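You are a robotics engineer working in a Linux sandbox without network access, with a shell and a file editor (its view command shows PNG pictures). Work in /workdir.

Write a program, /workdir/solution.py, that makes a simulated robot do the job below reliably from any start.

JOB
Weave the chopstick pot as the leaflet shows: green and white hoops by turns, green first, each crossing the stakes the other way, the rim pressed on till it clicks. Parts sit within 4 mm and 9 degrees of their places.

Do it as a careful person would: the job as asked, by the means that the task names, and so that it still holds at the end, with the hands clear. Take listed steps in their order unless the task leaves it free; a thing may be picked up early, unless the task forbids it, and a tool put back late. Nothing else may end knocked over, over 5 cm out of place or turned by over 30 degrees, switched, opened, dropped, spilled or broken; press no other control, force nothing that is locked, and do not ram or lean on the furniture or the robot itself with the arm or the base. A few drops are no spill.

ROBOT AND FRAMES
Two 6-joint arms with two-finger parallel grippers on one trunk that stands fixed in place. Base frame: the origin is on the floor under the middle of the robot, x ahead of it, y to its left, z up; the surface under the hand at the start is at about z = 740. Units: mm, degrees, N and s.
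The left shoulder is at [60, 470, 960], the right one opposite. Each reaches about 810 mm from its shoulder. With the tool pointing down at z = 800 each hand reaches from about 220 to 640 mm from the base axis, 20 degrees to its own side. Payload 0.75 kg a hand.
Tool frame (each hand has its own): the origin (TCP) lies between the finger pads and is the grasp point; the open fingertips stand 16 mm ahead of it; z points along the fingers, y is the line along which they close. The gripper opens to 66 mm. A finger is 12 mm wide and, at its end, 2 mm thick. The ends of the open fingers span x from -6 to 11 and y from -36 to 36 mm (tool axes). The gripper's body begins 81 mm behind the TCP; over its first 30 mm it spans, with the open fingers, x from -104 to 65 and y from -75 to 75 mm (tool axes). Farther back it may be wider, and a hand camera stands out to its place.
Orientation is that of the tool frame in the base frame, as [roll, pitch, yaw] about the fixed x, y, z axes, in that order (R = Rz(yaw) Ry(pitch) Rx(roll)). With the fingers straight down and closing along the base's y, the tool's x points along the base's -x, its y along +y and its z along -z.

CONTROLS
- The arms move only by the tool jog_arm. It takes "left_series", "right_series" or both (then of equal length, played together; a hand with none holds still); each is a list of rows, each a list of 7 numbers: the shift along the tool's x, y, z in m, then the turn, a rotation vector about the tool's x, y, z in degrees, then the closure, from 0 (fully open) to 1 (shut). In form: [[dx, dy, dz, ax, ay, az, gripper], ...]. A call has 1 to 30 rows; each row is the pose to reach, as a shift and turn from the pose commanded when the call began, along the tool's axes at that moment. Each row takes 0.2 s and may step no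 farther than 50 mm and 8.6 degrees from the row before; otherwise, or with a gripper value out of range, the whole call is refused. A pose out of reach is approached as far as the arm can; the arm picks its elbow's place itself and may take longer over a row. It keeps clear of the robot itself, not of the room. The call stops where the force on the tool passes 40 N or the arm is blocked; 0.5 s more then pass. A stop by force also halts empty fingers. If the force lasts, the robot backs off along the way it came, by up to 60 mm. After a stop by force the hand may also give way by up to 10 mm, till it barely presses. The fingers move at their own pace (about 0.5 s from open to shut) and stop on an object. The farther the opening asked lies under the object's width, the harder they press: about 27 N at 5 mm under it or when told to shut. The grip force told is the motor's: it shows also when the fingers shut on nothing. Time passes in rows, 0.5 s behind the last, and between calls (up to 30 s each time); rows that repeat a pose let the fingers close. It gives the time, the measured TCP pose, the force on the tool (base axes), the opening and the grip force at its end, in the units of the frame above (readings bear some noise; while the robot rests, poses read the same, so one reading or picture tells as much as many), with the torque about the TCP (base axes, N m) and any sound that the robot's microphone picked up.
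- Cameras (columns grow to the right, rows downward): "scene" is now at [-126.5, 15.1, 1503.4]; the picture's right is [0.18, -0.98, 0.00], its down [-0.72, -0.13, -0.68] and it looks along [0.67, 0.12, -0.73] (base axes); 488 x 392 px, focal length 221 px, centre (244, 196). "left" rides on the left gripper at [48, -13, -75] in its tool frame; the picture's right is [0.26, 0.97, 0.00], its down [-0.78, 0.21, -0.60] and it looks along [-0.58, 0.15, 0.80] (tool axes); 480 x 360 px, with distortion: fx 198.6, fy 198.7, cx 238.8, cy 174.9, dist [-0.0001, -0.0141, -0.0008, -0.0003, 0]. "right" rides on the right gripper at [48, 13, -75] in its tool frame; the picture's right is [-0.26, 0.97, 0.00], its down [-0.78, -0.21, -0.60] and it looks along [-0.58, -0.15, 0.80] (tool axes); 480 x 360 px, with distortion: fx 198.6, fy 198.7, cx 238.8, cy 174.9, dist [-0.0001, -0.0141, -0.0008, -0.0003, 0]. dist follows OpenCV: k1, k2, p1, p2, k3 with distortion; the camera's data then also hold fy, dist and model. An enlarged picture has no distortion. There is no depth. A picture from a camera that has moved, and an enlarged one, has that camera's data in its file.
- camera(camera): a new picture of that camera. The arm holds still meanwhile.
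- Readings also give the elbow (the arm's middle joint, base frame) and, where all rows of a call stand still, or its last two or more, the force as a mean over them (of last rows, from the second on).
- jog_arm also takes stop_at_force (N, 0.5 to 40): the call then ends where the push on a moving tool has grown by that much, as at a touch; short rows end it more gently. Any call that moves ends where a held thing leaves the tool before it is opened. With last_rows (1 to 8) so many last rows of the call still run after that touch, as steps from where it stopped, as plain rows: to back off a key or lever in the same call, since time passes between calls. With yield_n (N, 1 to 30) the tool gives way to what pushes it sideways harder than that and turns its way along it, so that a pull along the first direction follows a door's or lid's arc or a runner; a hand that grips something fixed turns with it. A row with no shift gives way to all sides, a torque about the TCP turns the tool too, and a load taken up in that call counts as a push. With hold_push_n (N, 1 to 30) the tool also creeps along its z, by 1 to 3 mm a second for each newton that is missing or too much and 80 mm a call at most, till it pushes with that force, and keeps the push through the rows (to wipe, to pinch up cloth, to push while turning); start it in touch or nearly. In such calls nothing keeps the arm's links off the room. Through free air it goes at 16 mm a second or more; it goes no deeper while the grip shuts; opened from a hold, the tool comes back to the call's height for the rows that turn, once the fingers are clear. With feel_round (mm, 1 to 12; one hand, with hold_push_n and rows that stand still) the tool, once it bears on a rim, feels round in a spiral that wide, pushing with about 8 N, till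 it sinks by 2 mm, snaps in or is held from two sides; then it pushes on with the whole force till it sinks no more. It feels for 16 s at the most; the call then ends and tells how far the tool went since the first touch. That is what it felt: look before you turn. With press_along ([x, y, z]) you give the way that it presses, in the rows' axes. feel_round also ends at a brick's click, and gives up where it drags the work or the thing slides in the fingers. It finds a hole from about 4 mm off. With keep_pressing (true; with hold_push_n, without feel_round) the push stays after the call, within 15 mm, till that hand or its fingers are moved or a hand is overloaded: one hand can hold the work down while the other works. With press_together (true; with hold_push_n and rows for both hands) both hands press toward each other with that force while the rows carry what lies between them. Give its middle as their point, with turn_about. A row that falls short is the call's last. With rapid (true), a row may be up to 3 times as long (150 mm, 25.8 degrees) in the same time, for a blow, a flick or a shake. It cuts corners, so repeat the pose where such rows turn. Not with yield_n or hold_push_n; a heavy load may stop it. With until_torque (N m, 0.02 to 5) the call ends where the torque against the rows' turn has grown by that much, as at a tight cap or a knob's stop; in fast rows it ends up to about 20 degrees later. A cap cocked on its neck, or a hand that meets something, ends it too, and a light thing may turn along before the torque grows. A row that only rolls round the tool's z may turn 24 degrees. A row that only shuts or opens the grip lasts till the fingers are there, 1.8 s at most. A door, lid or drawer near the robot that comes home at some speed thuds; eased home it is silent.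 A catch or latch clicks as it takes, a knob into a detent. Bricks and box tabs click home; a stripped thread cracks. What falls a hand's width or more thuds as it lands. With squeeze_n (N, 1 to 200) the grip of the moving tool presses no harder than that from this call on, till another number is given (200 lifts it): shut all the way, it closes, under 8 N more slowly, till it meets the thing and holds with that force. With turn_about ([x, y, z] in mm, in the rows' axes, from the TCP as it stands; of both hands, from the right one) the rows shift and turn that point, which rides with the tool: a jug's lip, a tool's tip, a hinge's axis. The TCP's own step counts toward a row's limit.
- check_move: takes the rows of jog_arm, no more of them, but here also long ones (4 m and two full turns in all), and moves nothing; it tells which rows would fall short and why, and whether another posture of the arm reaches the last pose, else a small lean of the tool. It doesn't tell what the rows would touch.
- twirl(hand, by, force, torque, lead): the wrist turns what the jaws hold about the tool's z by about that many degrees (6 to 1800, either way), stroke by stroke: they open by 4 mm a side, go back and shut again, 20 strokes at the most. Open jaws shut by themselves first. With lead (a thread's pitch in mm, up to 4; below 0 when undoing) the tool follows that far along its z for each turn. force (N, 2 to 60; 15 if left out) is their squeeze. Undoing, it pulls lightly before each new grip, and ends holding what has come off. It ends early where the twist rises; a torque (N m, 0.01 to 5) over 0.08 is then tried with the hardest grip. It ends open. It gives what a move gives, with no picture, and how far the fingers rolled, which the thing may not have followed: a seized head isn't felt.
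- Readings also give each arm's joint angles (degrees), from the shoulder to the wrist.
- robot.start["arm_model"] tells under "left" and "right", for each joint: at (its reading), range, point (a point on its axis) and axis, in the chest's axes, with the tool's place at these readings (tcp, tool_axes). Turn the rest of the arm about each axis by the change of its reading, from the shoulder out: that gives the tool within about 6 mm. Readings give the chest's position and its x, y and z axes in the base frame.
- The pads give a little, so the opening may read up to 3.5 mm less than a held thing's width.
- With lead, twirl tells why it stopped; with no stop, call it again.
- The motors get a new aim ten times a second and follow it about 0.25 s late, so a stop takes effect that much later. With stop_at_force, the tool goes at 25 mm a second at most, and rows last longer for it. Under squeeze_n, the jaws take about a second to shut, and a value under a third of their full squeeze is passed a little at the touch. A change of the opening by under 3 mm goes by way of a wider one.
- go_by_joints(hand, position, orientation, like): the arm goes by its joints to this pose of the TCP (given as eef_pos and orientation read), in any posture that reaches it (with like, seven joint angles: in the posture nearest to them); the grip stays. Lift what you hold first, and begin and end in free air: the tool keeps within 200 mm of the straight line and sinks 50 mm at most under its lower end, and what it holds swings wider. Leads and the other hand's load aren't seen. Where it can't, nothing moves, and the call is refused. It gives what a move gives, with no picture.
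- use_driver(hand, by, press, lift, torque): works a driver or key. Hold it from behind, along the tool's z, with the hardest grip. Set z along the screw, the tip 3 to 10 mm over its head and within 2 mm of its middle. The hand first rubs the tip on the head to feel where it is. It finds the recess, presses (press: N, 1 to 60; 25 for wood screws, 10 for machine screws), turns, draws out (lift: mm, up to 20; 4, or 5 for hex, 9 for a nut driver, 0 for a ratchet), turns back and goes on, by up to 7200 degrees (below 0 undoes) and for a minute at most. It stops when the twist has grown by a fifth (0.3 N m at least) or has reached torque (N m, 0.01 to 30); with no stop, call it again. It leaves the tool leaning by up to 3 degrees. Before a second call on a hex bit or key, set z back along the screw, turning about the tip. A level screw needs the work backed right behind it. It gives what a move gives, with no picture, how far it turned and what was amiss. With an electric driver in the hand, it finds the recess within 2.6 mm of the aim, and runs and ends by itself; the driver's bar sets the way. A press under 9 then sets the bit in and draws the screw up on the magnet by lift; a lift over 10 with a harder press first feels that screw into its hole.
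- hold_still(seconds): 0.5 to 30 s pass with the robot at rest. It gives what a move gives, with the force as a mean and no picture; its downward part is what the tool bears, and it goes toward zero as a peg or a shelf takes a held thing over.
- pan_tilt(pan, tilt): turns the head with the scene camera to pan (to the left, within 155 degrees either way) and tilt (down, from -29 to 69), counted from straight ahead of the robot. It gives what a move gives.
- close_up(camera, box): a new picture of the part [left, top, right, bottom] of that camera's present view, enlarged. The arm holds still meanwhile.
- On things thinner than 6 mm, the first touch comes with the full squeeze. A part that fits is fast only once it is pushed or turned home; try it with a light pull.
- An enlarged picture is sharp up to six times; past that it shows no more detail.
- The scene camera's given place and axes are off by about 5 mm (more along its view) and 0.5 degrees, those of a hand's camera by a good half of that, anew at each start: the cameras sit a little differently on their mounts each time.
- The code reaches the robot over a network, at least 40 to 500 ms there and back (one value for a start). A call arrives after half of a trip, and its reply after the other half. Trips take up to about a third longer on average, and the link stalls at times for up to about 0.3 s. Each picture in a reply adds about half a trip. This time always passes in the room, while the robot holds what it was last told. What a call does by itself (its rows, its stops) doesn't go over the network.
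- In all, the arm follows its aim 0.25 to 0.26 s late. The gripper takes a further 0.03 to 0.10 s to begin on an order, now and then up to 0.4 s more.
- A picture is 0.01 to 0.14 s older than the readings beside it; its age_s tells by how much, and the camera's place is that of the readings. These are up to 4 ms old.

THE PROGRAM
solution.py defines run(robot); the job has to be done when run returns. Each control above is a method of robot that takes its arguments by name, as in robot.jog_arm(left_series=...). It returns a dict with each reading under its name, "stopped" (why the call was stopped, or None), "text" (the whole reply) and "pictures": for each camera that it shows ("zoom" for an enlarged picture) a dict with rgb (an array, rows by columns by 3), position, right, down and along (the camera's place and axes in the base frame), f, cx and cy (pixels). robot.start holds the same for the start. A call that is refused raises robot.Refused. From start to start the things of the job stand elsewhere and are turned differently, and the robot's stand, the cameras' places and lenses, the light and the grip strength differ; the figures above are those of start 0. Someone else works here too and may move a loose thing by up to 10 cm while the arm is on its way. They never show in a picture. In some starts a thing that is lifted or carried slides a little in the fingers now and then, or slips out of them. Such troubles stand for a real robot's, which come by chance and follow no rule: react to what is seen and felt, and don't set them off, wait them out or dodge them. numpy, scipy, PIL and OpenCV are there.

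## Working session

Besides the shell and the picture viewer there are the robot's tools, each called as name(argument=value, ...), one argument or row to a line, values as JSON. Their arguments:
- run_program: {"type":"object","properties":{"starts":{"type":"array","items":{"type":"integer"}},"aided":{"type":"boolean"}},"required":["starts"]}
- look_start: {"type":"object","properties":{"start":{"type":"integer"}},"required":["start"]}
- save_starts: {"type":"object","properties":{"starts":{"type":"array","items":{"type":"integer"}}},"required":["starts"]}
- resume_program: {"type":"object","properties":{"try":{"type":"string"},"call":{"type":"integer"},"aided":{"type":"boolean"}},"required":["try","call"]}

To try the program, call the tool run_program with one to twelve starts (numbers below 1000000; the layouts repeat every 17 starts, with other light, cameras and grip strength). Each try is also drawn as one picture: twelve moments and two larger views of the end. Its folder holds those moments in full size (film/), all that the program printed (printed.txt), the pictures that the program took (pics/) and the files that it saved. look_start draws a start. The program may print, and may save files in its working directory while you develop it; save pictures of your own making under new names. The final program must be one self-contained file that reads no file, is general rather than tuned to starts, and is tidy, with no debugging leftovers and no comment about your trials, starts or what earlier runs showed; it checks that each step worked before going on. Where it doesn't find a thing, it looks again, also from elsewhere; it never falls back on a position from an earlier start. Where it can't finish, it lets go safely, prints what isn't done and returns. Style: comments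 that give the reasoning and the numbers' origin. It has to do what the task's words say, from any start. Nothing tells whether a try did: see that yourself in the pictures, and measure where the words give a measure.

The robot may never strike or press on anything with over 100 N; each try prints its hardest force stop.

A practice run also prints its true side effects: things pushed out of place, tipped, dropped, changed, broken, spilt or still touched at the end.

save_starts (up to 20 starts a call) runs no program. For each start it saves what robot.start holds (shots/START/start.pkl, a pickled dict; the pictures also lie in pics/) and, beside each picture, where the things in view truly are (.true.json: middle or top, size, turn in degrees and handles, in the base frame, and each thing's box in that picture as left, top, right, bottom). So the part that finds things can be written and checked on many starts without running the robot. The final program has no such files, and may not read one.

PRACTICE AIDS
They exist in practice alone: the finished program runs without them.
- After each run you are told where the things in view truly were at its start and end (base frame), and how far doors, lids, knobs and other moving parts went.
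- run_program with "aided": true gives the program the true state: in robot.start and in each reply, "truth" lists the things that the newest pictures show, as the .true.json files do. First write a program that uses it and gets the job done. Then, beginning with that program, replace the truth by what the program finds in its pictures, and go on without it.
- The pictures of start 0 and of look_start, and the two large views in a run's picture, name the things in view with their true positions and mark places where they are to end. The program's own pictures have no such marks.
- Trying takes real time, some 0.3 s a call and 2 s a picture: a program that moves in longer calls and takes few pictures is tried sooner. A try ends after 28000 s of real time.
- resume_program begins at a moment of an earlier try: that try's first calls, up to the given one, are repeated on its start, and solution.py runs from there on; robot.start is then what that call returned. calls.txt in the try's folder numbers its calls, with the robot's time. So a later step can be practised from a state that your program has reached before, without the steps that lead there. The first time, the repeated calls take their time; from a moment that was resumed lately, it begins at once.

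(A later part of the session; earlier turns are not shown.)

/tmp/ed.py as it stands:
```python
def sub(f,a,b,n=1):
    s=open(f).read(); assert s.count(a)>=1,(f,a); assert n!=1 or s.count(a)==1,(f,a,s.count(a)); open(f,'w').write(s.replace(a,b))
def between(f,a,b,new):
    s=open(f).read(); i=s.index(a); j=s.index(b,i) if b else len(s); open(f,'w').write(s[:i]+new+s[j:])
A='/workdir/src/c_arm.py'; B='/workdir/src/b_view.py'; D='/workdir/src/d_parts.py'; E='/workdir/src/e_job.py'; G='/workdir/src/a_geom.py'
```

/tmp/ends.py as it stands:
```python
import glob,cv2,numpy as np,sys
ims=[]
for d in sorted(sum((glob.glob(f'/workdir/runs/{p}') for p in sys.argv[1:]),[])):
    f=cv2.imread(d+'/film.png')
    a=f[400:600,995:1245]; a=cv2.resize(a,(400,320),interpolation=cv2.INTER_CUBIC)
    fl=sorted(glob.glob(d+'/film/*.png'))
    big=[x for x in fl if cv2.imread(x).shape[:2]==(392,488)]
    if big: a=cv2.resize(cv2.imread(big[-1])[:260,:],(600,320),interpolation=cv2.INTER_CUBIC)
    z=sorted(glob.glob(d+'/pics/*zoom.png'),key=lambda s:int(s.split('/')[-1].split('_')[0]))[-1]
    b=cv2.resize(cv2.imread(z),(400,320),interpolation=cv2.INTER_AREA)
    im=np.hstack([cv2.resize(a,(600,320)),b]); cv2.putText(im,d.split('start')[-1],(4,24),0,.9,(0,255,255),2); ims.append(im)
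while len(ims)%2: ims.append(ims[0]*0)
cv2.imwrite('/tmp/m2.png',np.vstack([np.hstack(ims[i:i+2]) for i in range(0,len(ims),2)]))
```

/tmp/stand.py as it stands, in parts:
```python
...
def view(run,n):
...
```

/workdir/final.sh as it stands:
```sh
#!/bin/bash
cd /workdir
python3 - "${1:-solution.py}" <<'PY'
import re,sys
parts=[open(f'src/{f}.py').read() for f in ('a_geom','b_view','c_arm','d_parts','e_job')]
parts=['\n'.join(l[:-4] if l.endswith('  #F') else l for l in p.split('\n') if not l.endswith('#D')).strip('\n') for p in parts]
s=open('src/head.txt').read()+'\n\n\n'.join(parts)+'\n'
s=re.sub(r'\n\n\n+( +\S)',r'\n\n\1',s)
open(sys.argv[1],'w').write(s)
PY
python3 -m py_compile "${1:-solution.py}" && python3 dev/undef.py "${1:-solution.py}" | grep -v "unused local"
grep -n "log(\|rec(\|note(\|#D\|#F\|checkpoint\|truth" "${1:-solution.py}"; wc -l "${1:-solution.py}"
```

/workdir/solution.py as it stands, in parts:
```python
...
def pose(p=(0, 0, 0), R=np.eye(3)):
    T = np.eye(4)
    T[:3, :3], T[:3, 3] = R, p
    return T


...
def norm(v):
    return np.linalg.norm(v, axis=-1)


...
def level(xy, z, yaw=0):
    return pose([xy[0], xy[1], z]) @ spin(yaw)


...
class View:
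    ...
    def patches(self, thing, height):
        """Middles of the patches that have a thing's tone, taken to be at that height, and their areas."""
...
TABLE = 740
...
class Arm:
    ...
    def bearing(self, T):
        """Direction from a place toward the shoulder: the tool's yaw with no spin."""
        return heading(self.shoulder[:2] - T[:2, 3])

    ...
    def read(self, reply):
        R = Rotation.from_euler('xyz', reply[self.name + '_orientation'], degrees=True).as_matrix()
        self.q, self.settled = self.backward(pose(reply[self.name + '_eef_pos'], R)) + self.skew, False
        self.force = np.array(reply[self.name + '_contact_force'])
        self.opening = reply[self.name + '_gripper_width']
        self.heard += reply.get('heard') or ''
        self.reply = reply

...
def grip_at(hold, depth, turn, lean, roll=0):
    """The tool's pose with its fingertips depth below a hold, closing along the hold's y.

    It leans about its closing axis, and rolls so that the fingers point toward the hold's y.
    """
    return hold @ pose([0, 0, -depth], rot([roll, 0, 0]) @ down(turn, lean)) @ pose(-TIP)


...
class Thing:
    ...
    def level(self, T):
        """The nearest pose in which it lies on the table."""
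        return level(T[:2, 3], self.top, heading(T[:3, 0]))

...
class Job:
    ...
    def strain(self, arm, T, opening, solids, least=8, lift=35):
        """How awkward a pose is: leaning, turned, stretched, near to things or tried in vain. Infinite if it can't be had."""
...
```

```bash
cd /workdir; ls runs/040_start4 | head; for s in 4 37 2; do echo "== $s"; f=$(ls runs/040_start$s/*log* 2>/dev/null | head -1); grep -E "TRIAL|see .*hoop|TROUBLE|topple|^.{0,14}take " $f | tail -22 | cut -c1-170; done
```

```text
calls.txt
film
film.png
log.txt
pics
printed.txt
rec.pk
solution.py
== 4
 124   293 take white hoop right True lean 0.0 [ 54.03  36.47 106.94  -3.41  37.74 -12.04]
 127   298     see right white hoop [ 239.32 -161.67  754.7    -0.57   -1.16   15.05] moved [-8.62 -1.73 -1.5  -1.18 -1.26 -4.03] 0.93 [-1.   -0.67  1.15  4.01 -1.99 -2.3
 129   300     see right white hoop [ 240.54 -163.11  754.27   -0.4    -0.23   14.66] moved [ 0.32 -2.06 -0.57  0.26  1.16 -0.07] 0.89 [-0.89 -0.75  1.25  3.75 -2.22 -1.7
 154   374     see right white hoop [ 357.03 -274.19  775.38   78.96   43.78  -24.4 ] moved [ 12.99   2.04  21.08  78.96  43.78 -24.4 ] 1.0 FALLEN 89
 154   374 topple right [ 355.36 -267.24] [ 348.53 -226.7   811.  ] [ 363.7 -289.9  811. ] 0.0
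 156   384     see right white hoop [ 352.13 -277.65  773.56   80.45   44.33  -24.29] moved [-2.68 -5.22  2.19  1.27  0.92  0.07] 0.97 FALLEN 91
 160   395     see right white hoop [ 362.07 -308.11  756.05    1.25   -2.42  -31.17] moved [  6.55 -15.13   4.14   1.34  -2.93 -31.61] 0.87 [-0.85  0.07  0.96  3.61 -2.0
 160   395 === TRIAL lean
 160   395 take white hoop right True lean 0.0 [19.62 42.83 93.59 -3.61 44.58 15.2 ]
 162   403     see right white hoop [ 458.02 -303.91  754.33   -0.23   -0.02   47.5 ] moved [-3.35  0.35  0.78 -0.56  0.22 -0.3 ] 0.83 [-0.82 -0.23  0.83  3.55 -2.02 -1.3
 164   405     see right white hoop [ 458.6  -304.8   754.34   -0.06    0.28   47.38] moved [-1.64 -0.28  0.25  0.43  0.32 -0.02] 0.82 [-0.77 -0.09  0.64  3.44 -2.15 -1.1
 180   439     see right white hoop [ 380.34 -221.11  758.26   -1.53    2.79   -9.81] moved [  3.26   5.54  15.23  -1.18   1.92 -10.55] 0.92 [-0.8   2.18 -0.3   3.62 -2.4
 180   439 === TRIAL drop
 180   439 take white hoop right True lean 0.0 [38.7  40.38 95.54 -3.62 44.63 64.08]
 182   446     see right white hoop [ 377.93 -187.41  754.24    0.29    0.1    22.25] moved [-2.48 -5.71 -1.36  0.79  0.23 -0.37] 0.86 [-0.64 -0.61  1.12  3.04 -2.11 -0.1
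 184   449     see right white hoop [ 377.47 -187.54  754.36   -0.01    0.26   22.62] moved [-1.34 -0.33  0.75 -0.4   0.26  0.14] 0.83 [-0.7  -0.41  0.93  3.21 -2.19 -0.6
 195   472     see right white hoop [ 484.82 -218.72  755.78   -2.82   -1.26    6.57] moved [-18.92 -58.17   9.9   -3.28  -1.94   4.77] 0.84 [-0.99  1.6  -0.74  4.09 -1.8
 195   472 === TRIAL lean
 195   472 take green hoop left True lean 0.0 [ -3.26  21.56 137.43  -3.37  20.2   -4.82]
 198   483     see left green hoop [259.94 418.35 754.5   -0.29   0.28  45.02] moved [-2.46 -1.69  0.97 -0.34  0.42 -0.42] 0.98 [-0.34 -0.3   0.88  3.32  0.38 -1.79]
 200   486     see left green hoop [265.67 417.06 754.64  -0.1    0.67  45.04] moved [-0.53 -0.43  1.07  0.39  0.3  -0.1 ] 0.95 [-0.37  0.58 -0.21  3.26  0.51 -1.89]
 216   521     see left green hoop [421.15 387.8  756.28   0.72   4.05  28.65] moved [ 0.09  2.43  1.37  0.76  4.46 28.43] 0.84 [-0.33 -0.33  0.55  3.22  0.27 -1.7 ]
== 37
 137   339 take green hoop left True lean 0.0 [-8.22 40.85 98.79  1.49 39.69 -5.32]
 139   347     see left green hoop [458.29 450.47 763.14  -1.8  -11.58  40.9 ] moved [-4.25  0.61  8.84 -5.64 -9.99 -0.14] 0.83 FALLEN 11
 141   349     see left green hoop [458.66 449.31 763.73  -2.   -10.82  40.49] moved [-0.39 -1.18  0.55  0.04  0.78 -0.38] 0.89 FALLEN 11
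 152   369     see left green hoop [378.99 397.55 754.61   0.24   0.88  29.48] moved [-0.43 -0.07  1.05  0.68  1.   -0.49] 0.96 [ 0.61 -0.09  0.48 -1.48 -0.04 -1.42]
 152   369 === TRIAL drop
 152   369 take white hoop right True lean 0.0 [ 34.23  44.    91.69   1.88  46.34 -40.72]
 155   378     see right white hoop [ 355.03 -202.3   754.93   -0.95   -1.25   27.43] moved [-4.98  4.17 -0.61 -2.   -1.67  0.65] 0.92 [ 1.77 -0.71  1.82 -1.74 -3.25  3.3
 157   380     see right white hoop [ 355.21 -202.81  754.63   -1.01   -0.88   27.09] moved [-0.76 -0.46  0.34  0.19  0.45  0.01] 0.8 [ 1.83 -0.6   1.76 -2.   -3.32  3.9 
 168   401     see right white hoop [ 455.17 -208.49  766.55   10.58  -16.73   38.36] moved [ 28.88 -30.39  12.25  10.58 -16.73  38.36] 0.95 FALLEN 19
 168   401 take white hoop right True lean 0.0 [30.53 45.83 87.66  2.87 48.7  78.94]
 171   410     see right white hoop [ 466.62 -181.76  754.38   -1.      0.08   55.04] moved [25.9  12.82 -0.3  -1.22  0.5  16.6 ] 0.8 [ 2.   -0.21  1.31 -2.45 -3.31  4.9 
 173   413     see right white hoop [ 463.2  -181.24  754.35   -0.72   -0.18   55.67] moved [-0.78  2.57 -0.4  -0.04 -0.33  0.36] 0.81 [ 1.93 -0.34  1.48 -2.24 -3.3   4.4
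 184   434     see right white hoop [375.97  71.9  754.44  -0.56  -0.    70.33] moved [ 1.14 -0.97  0.4  -0.83  0.43 -0.34] 0.87 [ 2.02 -0.06  1.15 -2.45 -3.31  4.96]
 184   434 === TRIAL lean
 184   434 take green hoop left True lean 0.0 [-24.29  24.95 130.85   1.48  23.85   4.6 ]
 188   447     see left green hoop [254.81 344.83 754.52   0.08   0.17  14.31] moved [-3.78 -1.11 -0.47  0.12  0.11 -0.73] 1.0 [ 0.68 -0.5   1.12 -1.44  0.08 -1.46]
 190   449     see left green hoop [257.33 343.19 754.42  -0.29   0.62  14.21] moved [-0.07 -0.19  0.32 -0.31  0.55 -0.12] 0.97 [ 0.58 -0.09  0.55 -1.34  0.2  -1.65]
 202   474     see left green hoop [419.14 435.02 765.5   -5.5   12.19  36.19] moved [ 0.96  5.49 11.2  -5.5  12.19 36.19] 0.79 FALLEN 13
 202   474 take green hoop left True lean 0.0 [ -1.18  39.91 100.71   1.49  38.72   6.72]
 204   481     see left green hoop [418.69 431.86 765.04  -5.31  11.95  35.88] moved [-2.23 -2.29 10.74 -1.32 12.8  -0.15] 0.83 FALLEN 13
 206   483     see left green hoop [418.96 432.53 764.57  -5.71  12.86  35.94] moved [ 0.7   0.4  -0.31 -0.1   0.97  0.08] 0.8 FALLEN 14
 217   504     see left green hoop [391.48 520.08 754.48  -0.11   0.26  50.92] moved [-0.16  0.67  1.89 -0.07  0.29 -0.2 ] 0.99 [ 0.58  0.04  0.44 -1.38  0.22 -1.62]
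== 2
 171   406     see right white hoop [ 324.46 -106.24  767.83    8.8     0.77   32.94] moved [-34.29  93.63  13.53   8.8    0.77  32.94] 0.91 FALLEN 9
 171   406 take white hoop left True lean 0.0 [-66.6   77.61  23.88   0.19  77.2  -96.75]
 175   422     see left white hoop [ 322.87 -108.1   766.68   15.69    5.13   35.56] moved [-2.34 -0.7  12.38 16.24  0.47  2.91] 0.8 FALLEN 16
 175   422 take white hoop left True lean 18.0 [ -67.22   73.71   27.46    0.79   75.85 -100.81]
 177   427     see left white hoop [ 322.73 -108.04  766.5    15.75    5.25   35.54] moved [-0.08  0.07 -0.21  0.09  0.09 -0.04] 0.84 FALLEN 16
 179   429     see left white hoop [ 322.74 -107.93  766.96   16.28    4.78   35.47] moved [ 0.06  0.21  0.42  0.36 -0.6   0.03] 0.8 FALLEN 17
 194   460     see left white hoop [466.2  352.29 754.87   0.78   0.   -16.37] moved [ 0.29 -0.18  2.23  1.02 -0.   -0.06] 0.86 [ 1.1   0.14  0.2  -0.8   1.06 -0.69]
 194   460 === TRIAL lean
 194   460 take white hoop left True lean 0.0 [-15.33  40.04  99.62   1.99  39.04 -40.08]
 196   466     see left white hoop [466.66 352.42 755.17   0.86   0.66 -16.02] moved [ 0.5  -0.21  0.16 -0.15  0.84  0.17] 0.93 [ 1.06 -0.02  0.45 -0.63  0.79 -1.01]
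 199   468 TROUBLE the white hoop is not where it was
 203   478     see left white hoop [443.54 282.31 754.93   1.32   0.92 -16.28] moved [ -2.37 -73.54   2.25   0.45   0.28  -0.21] 0.87 [ 1.06 -0.35  0.94 -0.5   0.69 -1.19
 203   478 === TRIAL drop
 203   478 take green hoop left True lean 0.0 [  0.65  36.63 107.14  -0.53  35.23   8.1 ]
 205   483     see left green hoop [390.06 446.08 754.5   -0.32   0.3   37.63] moved [ 0.14  0.13 -0.09  0.13 -0.24  0.04] 0.93 [ 0.99 -0.11  0.63 -0.23  0.84 -1.67]
 207   485     see left green hoop [392.84 445.71 754.34  -0.61   0.46  37.6 ] moved [-0.27 -0.28 -0.2  -0.17  0.36 -0.08] 0.88 [ 0.96  0.16  0.09 -0.19  0.99 -1.78]
 218   507     see left green hoop [473.45 200.62 755.85  -1.05   1.67  39.56] moved [20.05 80.22  3.33 -1.29  1.7  39.31] 0.93 [ 1.01 -0.04  0.49 -0.33  0.99 -1.52]
 218   507 === TRIAL lean
 218   507 take green hoop left True lean 0.0 [-13.5   59.09  61.39   0.33  58.08   6.49]
 220   514     see left green hoop [570.63 318.46 754.37  -0.06   0.26  31.25] moved [-2.72 -1.4   3.14 -0.24  0.4   0.35] 0.88 [ 1.01  0.04  0.26 -0.37  1.03 -1.45]
 222   516     see left green hoop [571.31 318.42 754.18  -0.33   0.63  31.23] moved [-0.12 -0.02 -0.67 -0.17  0.6  -0.18] 0.84 [ 0.98  0.01  0.2  -0.23  1.   -1.71]
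 237   548     see left green hoop [378.21 361.77 755.58  -2.64   2.5   27.11] moved [ 0.27  2.45  2.23 -3.05  2.73 26.39] 0.89 [ 0.96 -0.46  0.92 -0.06  0.82 -2.09]
```

```bash
cd /workdir; ./final.sh; cp solution.py /tmp/solution_041.py; rm -rf /tmp/src_041; cp -r src /tmp/src_041; awk 'length>132' solution.py | wc -l; diff /tmp/solution_038.py solution.py | grep -c '^[<>]'; grep -n -i "start [0-9]\|trial\|run [0-9]\|debug\|open(" solution.py
```

```text
unused def run
216:        log = np.log(cv2.GaussianBlur(self.rgb.astype(np.float32), (0, 0), .8) + 12)
2082 solution.py
1
137
```

```bash
cd /workdir; awk 'length>128 {print FNR": "length": "$0}' solution.py; python3 -m pyflakes solution.py 2>&1 | head
```

```text
878: 132:         places = [xy for xy, area in view.patches(self, TABLE + 40) if 600 < area < 7000 and abs(xy - near[:3, 3])[:2].max() < half]
1454: 129:         return min(((self.strain(arm, T @ G, ring.opening, solids) + risk + 4 * (hold[1, 3] * arm.side * ring.side < 0), G, hold)
1474: 130:         costs[(room < 12) | (off_pot < 135) | (np.maximum(far, own) > 680) | (norm(self.places - ring.pose[:2, 3]) < 40)] = np.inf
1847: 134:             start, end = (grip_at(level(middle + far * push, TABLE + 55, arm.bearing(ring.pose)), 0, turn, lean) for far in (-40, 25))
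1974: 129:         """Presses across the rim with the open fingertips, in the middle and to either side, harder by steps, till it clicks."""
python3.13: No module named pyflakes
```

```bash
cd /workdir; cat > /tmp/e.py <<'EOF'
exec(open('/tmp/ed.py').read())
sub(D,'''        places = [xy for xy, area in view.patches(self, TABLE + 40) if 600 < area < 7000 and abs(xy - near[:3, 3])[:2].max() < half]
''','''        places = [xy for xy, area in view.patches(self, TABLE + 40)
                  if 600 < area < 7000 and abs(xy - near[:3, 3])[:2].max() < half]
''')
sub(E,'''        return min(((self.strain(arm, T @ G, ring.opening, solids) + risk + 4 * (hold[1, 3] * arm.side * ring.side < 0), G, hold)
                    for lean''','''        return min(((self.strain(arm, T @ G, ring.opening, solids) + risk + 4 * (hold[1, 3] * arm.side * ring.side < 0),
                     G, hold) for lean''')
sub(E,'''        costs[(room < 12) | (off_pot < 135) | (np.maximum(far, own) > 680) | (norm(self.places - ring.pose[:2, 3]) < 40)] = np.inf
''','''        stays = norm(self.places - ring.pose[:2, 3]) < 40
        costs[(room < 12) | (off_pot < 135) | (np.maximum(far, own) > 680) | stays] = np.inf
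''')
sub(E,'''            start, end = (grip_at(level(middle + far * push, TABLE + 55, arm.bearing(ring.pose)), 0, turn, lean) for far in (-40, 25))
''','''            start, end = (grip_at(level(middle + far * push, TABLE + 55, arm.bearing(ring.pose)), 0, turn, lean)
                          for far in (-40, 25))
''')
sub(E,'''"""Presses across the rim with the open fingertips, in the middle and to either side, harder by steps, till it clicks."""''',
'''"""The open fingertips press across the rim, in the middle and to either side, harder by steps, till it clicks."""''')
EOF
python3 /tmp/e.py; ./final.sh; cp solution.py /tmp/solution_041.py; rm -rf /tmp/src_041; cp -r src /tmp/src_041; awk 'length>128 {print FNR": "length": "$0}' solution.py
```

```text
unused def run
216:        log = np.log(cv2.GaussianBlur(self.rgb.astype(np.float32), (0, 0), .8) + 12)
2085 solution.py
```

run_program(
  starts=[73,74,75,76,77,78],
)

```text
start 73: the program ran to its end; ended at 1405 s after 718 calls; force stops 0; side effects: none; picture: runs/041_start73/film.png
truly, at the start (base frame, mm): wooden pot foot middle [582.0, 120.0, 753.0], turned -68.0 degrees; bamboo stake middle [445.0, 201.0, 821.0], turned -92.0 degrees; bamboo stake middle [444.0, 176.0, 821.0], turned -92.0 degrees; bamboo stake middle [443.0, 145.0, 821.0], turned -92.0 degrees; bamboo stake middle [442.0, 120.0, 821.0], turned -92.0 degrees; bamboo stake middle [441.0, 89.0, 821.0], turned -92.0 degrees; bamboo stake middle [441.0, 64.0, 821.0], turned -92.0 degrees; bamboo stake middle [440.0, 36.0, 821.0], turned -92.0 degrees; bamboo stake middle [439.0, 5.0, 821.0], turned -92.0 degrees; strap hoop middle [354.0, 283.0, 747.0], turned -88.0 degrees; strap hoop middle [320.0, 0.0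, 747.0], turned -63.0 degrees; strap hoop middle [327.0, 408.0, 747.0], turned 79.0 degrees; strap hoop middle [335.0, -292.0, 747.0], turned 54.0 degrees; strap hoop middle [532.0, 367.0, 747.0], turned 155.0 degrees; strap hoop middle [446.0, -115.0, 747.0], turned -14.0 degrees; strap hoop middle [493.0, 499.0, 747.0], turned -46.0 degrees
truly, at the end (base frame, mm): wooden pot foot middle [554.0, 349.0, 753.0], turned -34.0 degrees; bamboo stake middle [586.0, 328.0, 819.0], turned -34.0 degrees; bamboo stake middle [592.0, 356.0, 819.0], turned -169.0 degrees; bamboo stake middle [562.0, 312.0, 819.0], turned -79.0 degrees; bamboo stake middle [575.0, 381.0, 819.0], turned -124.0 degrees; bamboo stake middle [533.0, 318.0, 819.0], turned -124.0 degrees; bamboo stake middle [547.0, 386.0, 819.0], turned -79.0 degrees; bamboo stake middle [523.0, 371.0, 819.0], turned 146.0 degrees; strap hoop middle [554.0, 350.0, 803.0], turned -76.0 degrees; strap hoop middle [554.0, 348.0, 788.0], turned -35.0 degrees; strap hoop middle [555.0, 350.0, 833.0], turned 11.0 degrees; strap hoop middle [553.0, 348.0, 848.0], turned 149.0 degrees; strap hoop middle [553.0, 350.0, 863.0], turned -79.0 degrees; strap hoop middle [555.0, 349.0, 818.0], turned 56.0 degrees; strap hoop middle [553.0, 349.0, 773.0], turned -79.0 degrees; strap hoop middle [554.0, 348.0, 878.0], turned -124.0 degrees
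Trying again: the foot is not where it was.
The pot is woven, and its rim has clicked.

start 74: the program ran to its end; ended at 1473 s after 886 calls; force stops 0; side effects: none; picture: runs/041_start74/film.png
truly, at the start (base frame, mm): wooden pot foot middle [551.0, 144.0, 753.0], turned -178.0 degrees; bamboo stake middle [316.0, 141.0, 821.0], turned -95.0 degrees; bamboo stake middle [313.0, 117.0, 821.0], turned -95.0 degrees; bamboo stake middle [310.0, 86.0, 821.0], turned -95.0 degrees; bamboo stake middle [308.0, 61.0, 821.0], turned -95.0 degrees; bamboo stake middle [305.0, 30.0, 821.0], turned -95.0 degrees; bamboo stake middle [303.0, 5.0, 821.0], turned -95.0 degrees; bamboo stake middle [300.0, -22.0, 821.0], turned -95.0 degrees; bamboo stake middle [297.0, -54.0, 821.0], turned -95.0 degrees; strap hoop middle [303.0, 245.0, 747.0], turned -88.0 degrees; strap hoop middle [278.0, -162.0, 747.0], turned -87.0 degrees; strap hoop middle [290.0, 382.0, 747.0], turned 117.0 degrees; strap hoop middle [268.0, -319.0, 747.0], turned -37.0 degrees; strap hoop middle [420.0, 153.0, 747.0], turned -153.0 degrees; strap hoop middle [409.0, -89.0, 747.0], turned -17.0 degrees; strap hoop middle [462.0, 425.0, 747.0], turned 154.0 degrees
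truly, at the end (base frame, mm): wooden pot foot middle [523.0, 270.0, 753.0], turned -171.0 degrees; bamboo stake middle [554.0, 248.0, 819.0], turned -36.0 degrees; bamboo stake middle [561.0, 276.0, 819.0], turned -171.0 degrees; bamboo stake middle [529.0, 233.0, 819.0], turned -81.0 degrees; bamboo stake middle [545.0, 301.0, 819.0], turned -126.0 degrees; bamboo stake middle [501.0, 239.0, 819.0], turned -126.0 degrees; bamboo stake middle [517.0, 308.0, 819.0], turned -81.0 degrees; bamboo stake middle [486.0, 264.0, 819.0], turned -171.0 degrees; bamboo stake middle [492.0, 293.0, 819.0], turned -36.0 degrees; strap hoop middle [524.0, 270.0, 803.0], turned -81.0 degrees; strap hoop middle [524.0, 270.0, 818.0], turned -128.0 degrees; strap hoop middle [523.0, 270.0, 773.0], turned 98.0 degrees; strap hoop middle [524.0, 270.0, 848.0], turned -126.0 degrees; strap hoop middle [524.0, 270.0, 863.0], turned -81.0 degrees; strap hoop middle [524.0, 270.0, 788.0], turned -36.0 degrees; strap hoop middle [524.0, 270.0, 833.0], turned 101.0 degrees
The pot is woven, and its rim has clicked.

start 75: the program ran to its end; ended at 1324 s after 727 calls; force stops 0; side effects: none; picture: runs/041_start75/film.png
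truly, at the start (base frame, mm): wooden pot foot middle [431.0, 101.0, 753.0], turned -73.0 degrees; bamboo stake middle [318.0, 288.0, 821.0], turned -96.0 degrees; bamboo stake middle [316.0, 264.0, 821.0], turned -96.0 degrees; bamboo stake middle [312.0, 233.0, 821.0], turned -96.0 degrees; bamboo stake middle [309.0, 208.0, 821.0], turned -96.0 degrees; bamboo stake middle [306.0, 177.0, 821.0], turned -96.0 degrees; bamboo stake middle [303.0, 153.0, 821.0], turned -96.0 degrees; bamboo stake middle [300.0, 125.0, 821.0], turned -96.0 degrees; bamboo stake middle [297.0, 94.0, 821.0], turned -96.0 degrees; strap hoop middle [407.0, 231.0, 747.0], turned -178.0 degrees; strap hoop middle [399.0, -152.0, 747.0], turned -46.0 degrees; strap hoop middle [342.0, 495.0, 747.0], turned -80.0 degrees; strap hoop middle [339.0, -289.0, 747.0], turned 153.0 degrees; strap hoop middle [537.0, 278.0, 747.0], turned -68.0 degrees; strap hoop middle [448.0, -26.0, 747.0], turned -100.0 degrees; strap hoop middle [559.0, 419.0, 747.0], turned -141.0 degrees
truly, at the end (base frame, mm): wooden pot foot middle [428.0, 105.0, 753.0], turned -73.0 degrees; bamboo stake middle [461.0, 87.0, 819.0], turned 153.0 degrees; bamboo stake middle [439.0, 68.0, 819.0], turned -72.0 degrees; bamboo stake middle [464.0, 116.0, 819.0], turned -163.0 degrees; bamboo stake middle [410.0, 71.0, 819.0], turned -117.0 degrees; bamboo stake middle [445.0, 138.0, 819.0], turned -118.0 degrees; bamboo stake middle [391.0, 93.0, 819.0], turned -163.0 degrees; bamboo stake middle [416.0, 141.0, 819.0], turned -73.0 degrees; bamboo stake middle [394.0, 122.0, 819.0], turned 152.0 degrees; strap hoop middle [427.0, 105.0, 863.0], turned 107.0 degrees; strap hoop middle [426.0, 105.0, 818.0], turned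 -117.0 degrees; strap hoop middle [427.0, 106.0, 833.0], turned -72.0 degrees; strap hoop middle [428.0, 106.0, 848.0], turned 153.0 degrees; strap hoop middle [428.0, 105.0, 773.0], turned -73.0 degrees; strap hoop middle [428.0, 106.0, 788.0], turned -117.0 degrees; strap hoop middle [427.0, 105.0, 803.0], turned -162.0 degrees
Trying again: the white hoop is not where it was.
The pot is woven, and its rim has clicked.

start 76: the program ran to its end; ended at 1179 s after 630 calls; force stops 0; side effects: none; picture: runs/041_start76/film.png
truly, at the start (base frame, mm): wooden pot foot middle [404.0, 167.0, 753.0], turned 152.0 degrees; bamboo stake middle [250.0, 304.0, 821.0], turned -99.0 degrees; bamboo stake middle [246.0, 280.0, 821.0], turned -99.0 degrees; bamboo stake middle [241.0, 249.0, 821.0], turned -99.0 degrees; bamboo stake middle [237.0, 225.0, 821.0], turned -99.0 degrees; bamboo stake middle [232.0, 194.0, 821.0], turned -99.0 degrees; bamboo stake middle [228.0, 170.0, 821.0], turned -99.0 degrees; bamboo stake middle [223.0, 142.0, 821.0], turned -99.0 degrees; bamboo stake middle [218.0, 111.0, 821.0], turned -99.0 degrees; strap hoop middle [250.0, 431.0, 747.0], turned -109.0 degrees; strap hoop middle [259.0, 0.0, 747.0], turned -90.0 degrees; strap hoop middle [250.0, 642.0, 747.0], turned -157.0 degrees; strap hoop middle [246.0, -212.0, 747.0], turned -113.0 degrees; strap hoop middle [400.0, 341.0, 747.0], turned 136.0 degrees; strap hoop middle [380.0, 18.0, 747.0], turned 149.0 degrees; strap hoop middle [412.0, 532.0, 747.0], turned -43.0 degrees
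truly, at the end (base frame, mm): wooden pot foot middle [394.0, 177.0, 753.0], turned 154.0 degrees; bamboo stake middle [428.0, 161.0, 819.0], turned 154.0 degrees; bamboo stake middle [406.0, 141.0, 819.0], turned -71.0 degrees; bamboo stake middle [430.0, 190.0, 819.0], turned -161.0 degrees; bamboo stake middle [378.0, 144.0, 819.0], turned -116.0 degrees; bamboo stake middle [411.0, 211.0, 819.0], turned -116.0 degrees; strap hoop middle [393.0, 178.0, 833.0], turned -71.0 degrees; strap hoop middle [394.0, 179.0, 788.0], turned -116.0 degrees; strap hoop middle [394.0, 178.0, 863.0], turned -160.0 degrees; strap hoop middle [393.0, 179.0, 848.0], turned -116.0 degrees; strap hoop middle [393.0, 179.0, 803.0], turned 109.0 degrees; strap hoop middle [394.0, 179.0, 818.0], turned 154.0 degrees; strap hoop middle [394.0, 177.0, 773.0], turned -71.0 degrees; strap hoop middle [395.0, 179.0, 878.0], turned 158.0 degrees; pot rim middle [394.0, 177.0, 894.0], turned 172.0 degrees; long strap middle [390.0, -479.0, 753.0], turned -88.0 degrees
Trying again: the green hoop is not where it was.
The pot is woven, and its rim has clicked.

start 77: the program ran to its end; ended at 1618 s after 937 calls; force stops 0; side effects: none; picture: runs/041_start77/film.png
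truly, at the start (base frame, mm): wooden pot foot middle [559.0, 46.0, 753.0], turned -73.0 degrees; bamboo stake middle [331.0, 108.0, 821.0], turned -84.0 degrees; bamboo stake middle [334.0, 83.0, 821.0], turned -84.0 degrees; bamboo stake middle [337.0, 52.0, 821.0], turned -84.0 degrees; bamboo stake middle [339.0, 27.0, 821.0], turned -84.0 degrees; bamboo stake middle [342.0, -4.0, 821.0], turned -84.0 degrees; bamboo stake middle [344.0, -28.0, 821.0], turned -84.0 degrees; bamboo stake middle [347.0, -56.0, 821.0], turned -84.0 degrees; bamboo stake middle [350.0, -87.0, 821.0], turned -84.0 degrees; strap hoop middle [332.0, 271.0, 747.0], turned -102.0 degrees; strap hoop middle [366.0, -203.0, 747.0], turned -86.0 degrees; strap hoop middle [405.0, 454.0, 747.0], turned 79.0 degrees; strap hoop middle [357.0, -324.0, 747.0], turned 125.0 degrees; strap hoop middle [500.0, 207.0, 747.0], turned -67.0 degrees; strap hoop middle [487.0, -95.0, 747.0], turned -106.0 degrees; strap hoop middle [605.0, 354.0, 747.0], turned 148.0 degrees
truly, at the end (base frame, mm): wooden pot foot middle [448.0, 173.0, 753.0], turned -86.0 degrees; bamboo stake middle [477.0, 148.0, 819.0], turned -41.0 degrees; bamboo stake middle [486.0, 176.0, 819.0], turned -176.0 degrees; bamboo stake middle [450.0, 136.0, 819.0], turned -86.0 degrees; bamboo stake middle [473.0, 202.0, 819.0], turned -131.0 degrees; bamboo stake middle [423.0, 145.0, 819.0], turned -131.0 degrees; bamboo stake middle [446.0, 211.0, 819.0], turned -87.0 degrees; bamboo stake middle [410.0, 171.0, 819.0], turned -176.0 degrees; bamboo stake middle [419.0, 198.0, 819.0], turned 139.0 degrees; strap hoop middle [447.0, 175.0, 863.0], turned -86.0 degrees; strap hoop middle [449.0, 175.0, 818.0], turned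 -132.0 degrees; strap hoop middle [448.0, 173.0, 833.0], turned 3.0 degrees; strap hoop middle [447.0, 173.0, 848.0], turned 47.0 degrees; strap hoop middle [449.0, 174.0, 803.0], turned -85.0 degrees; strap hoop middle [448.0, 173.0, 788.0], turned -131.0 degrees; strap hoop middle [447.0, 173.0, 773.0], turned 97.0 degrees
Trying again: the white hoop is not where it was.
The pot is woven, and its rim has clicked.

start 78: the program ran to its end; ended at 1138 s after 648 calls; force stops 0; side effects: none; picture: runs/041_start78/film.png
truly, at the start (base frame, mm): wooden pot foot middle [509.0, 175.0, 753.0], turned 104.0 degrees; bamboo stake middle [364.0, 235.0, 821.0], turned -108.0 degrees; bamboo stake middle [357.0, 212.0, 821.0], turned -108.0 degrees; bamboo stake middle [347.0, 182.0, 821.0], turned -108.0 degrees; bamboo stake middle [339.0, 158.0, 821.0], turned -108.0 degrees; bamboo stake middle [329.0, 129.0, 821.0], turned -108.0 degrees; bamboo stake middle [322.0, 105.0, 821.0], turned -108.0 degrees; bamboo stake middle [313.0, 79.0, 821.0], turned -108.0 degrees; bamboo stake middle [303.0, 49.0, 821.0], turned -108.0 degrees; strap hoop middle [274.0, 349.0, 747.0], turned -52.0 degrees; strap hoop middle [308.0, -131.0, 747.0], turned -96.0 degrees; strap hoop middle [311.0, 475.0, 747.0], turned 88.0 degrees; strap hoop middle [305.0, -277.0, 747.0], turned 119.0 degrees; strap hoop middle [459.0, 355.0, 747.0], turned -120.0 degrees; strap hoop middle [439.0, -70.0, 747.0], turned 0.0 degrees; strap hoop middle [498.0, 488.0, 747.0], turned -144.0 degrees
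truly, at the end (base frame, mm): wooden pot foot middle [470.0, 184.0, 753.0], turned 106.0 degrees; bamboo stake middle [503.0, 166.0, 819.0], turned 151.0 degrees; bamboo stake middle [480.0, 148.0, 819.0], turned -74.0 degrees; bamboo stake middle [506.0, 194.0, 819.0], turned -164.0 degrees; bamboo stake middle [451.0, 151.0, 819.0], turned -119.0 degrees; bamboo stake middle [488.0, 217.0, 819.0], turned -119.0 degrees; bamboo stake middle [433.0, 173.0, 819.0], turned -164.0 degrees; bamboo stake middle [459.0, 220.0, 819.0], turned -74.0 degrees; bamboo stake middle [436.0, 203.0, 819.0], turned 151.0 degrees; strap hoop middle [469.0, 184.0, 803.0], turned -74.0 degrees; strap hoop middle [469.0, 185.0, 788.0], turned -119.0 degrees; strap hoop middle [468.0, 185.0, 863.0], turned 105.0 degrees; strap hoop middle [468.0, 184.0, 848.0], turned 151.0 degrees; strap hoop middle [468.0, 186.0, 833.0], turned -163.0 degrees; strap hoop middle [469.0, 184.0, 818.0], turned -26.0 degrees; strap hoop middle [468.0, 184.0, 773.0], turned -166.0 degrees
The pot is woven, and its rim has clicked.
```

```bash
cd /workdir; python3 /tmp/ends.py '041_*'; cmp solution.py /tmp/solution_041.py
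```

```text
(no output)
```

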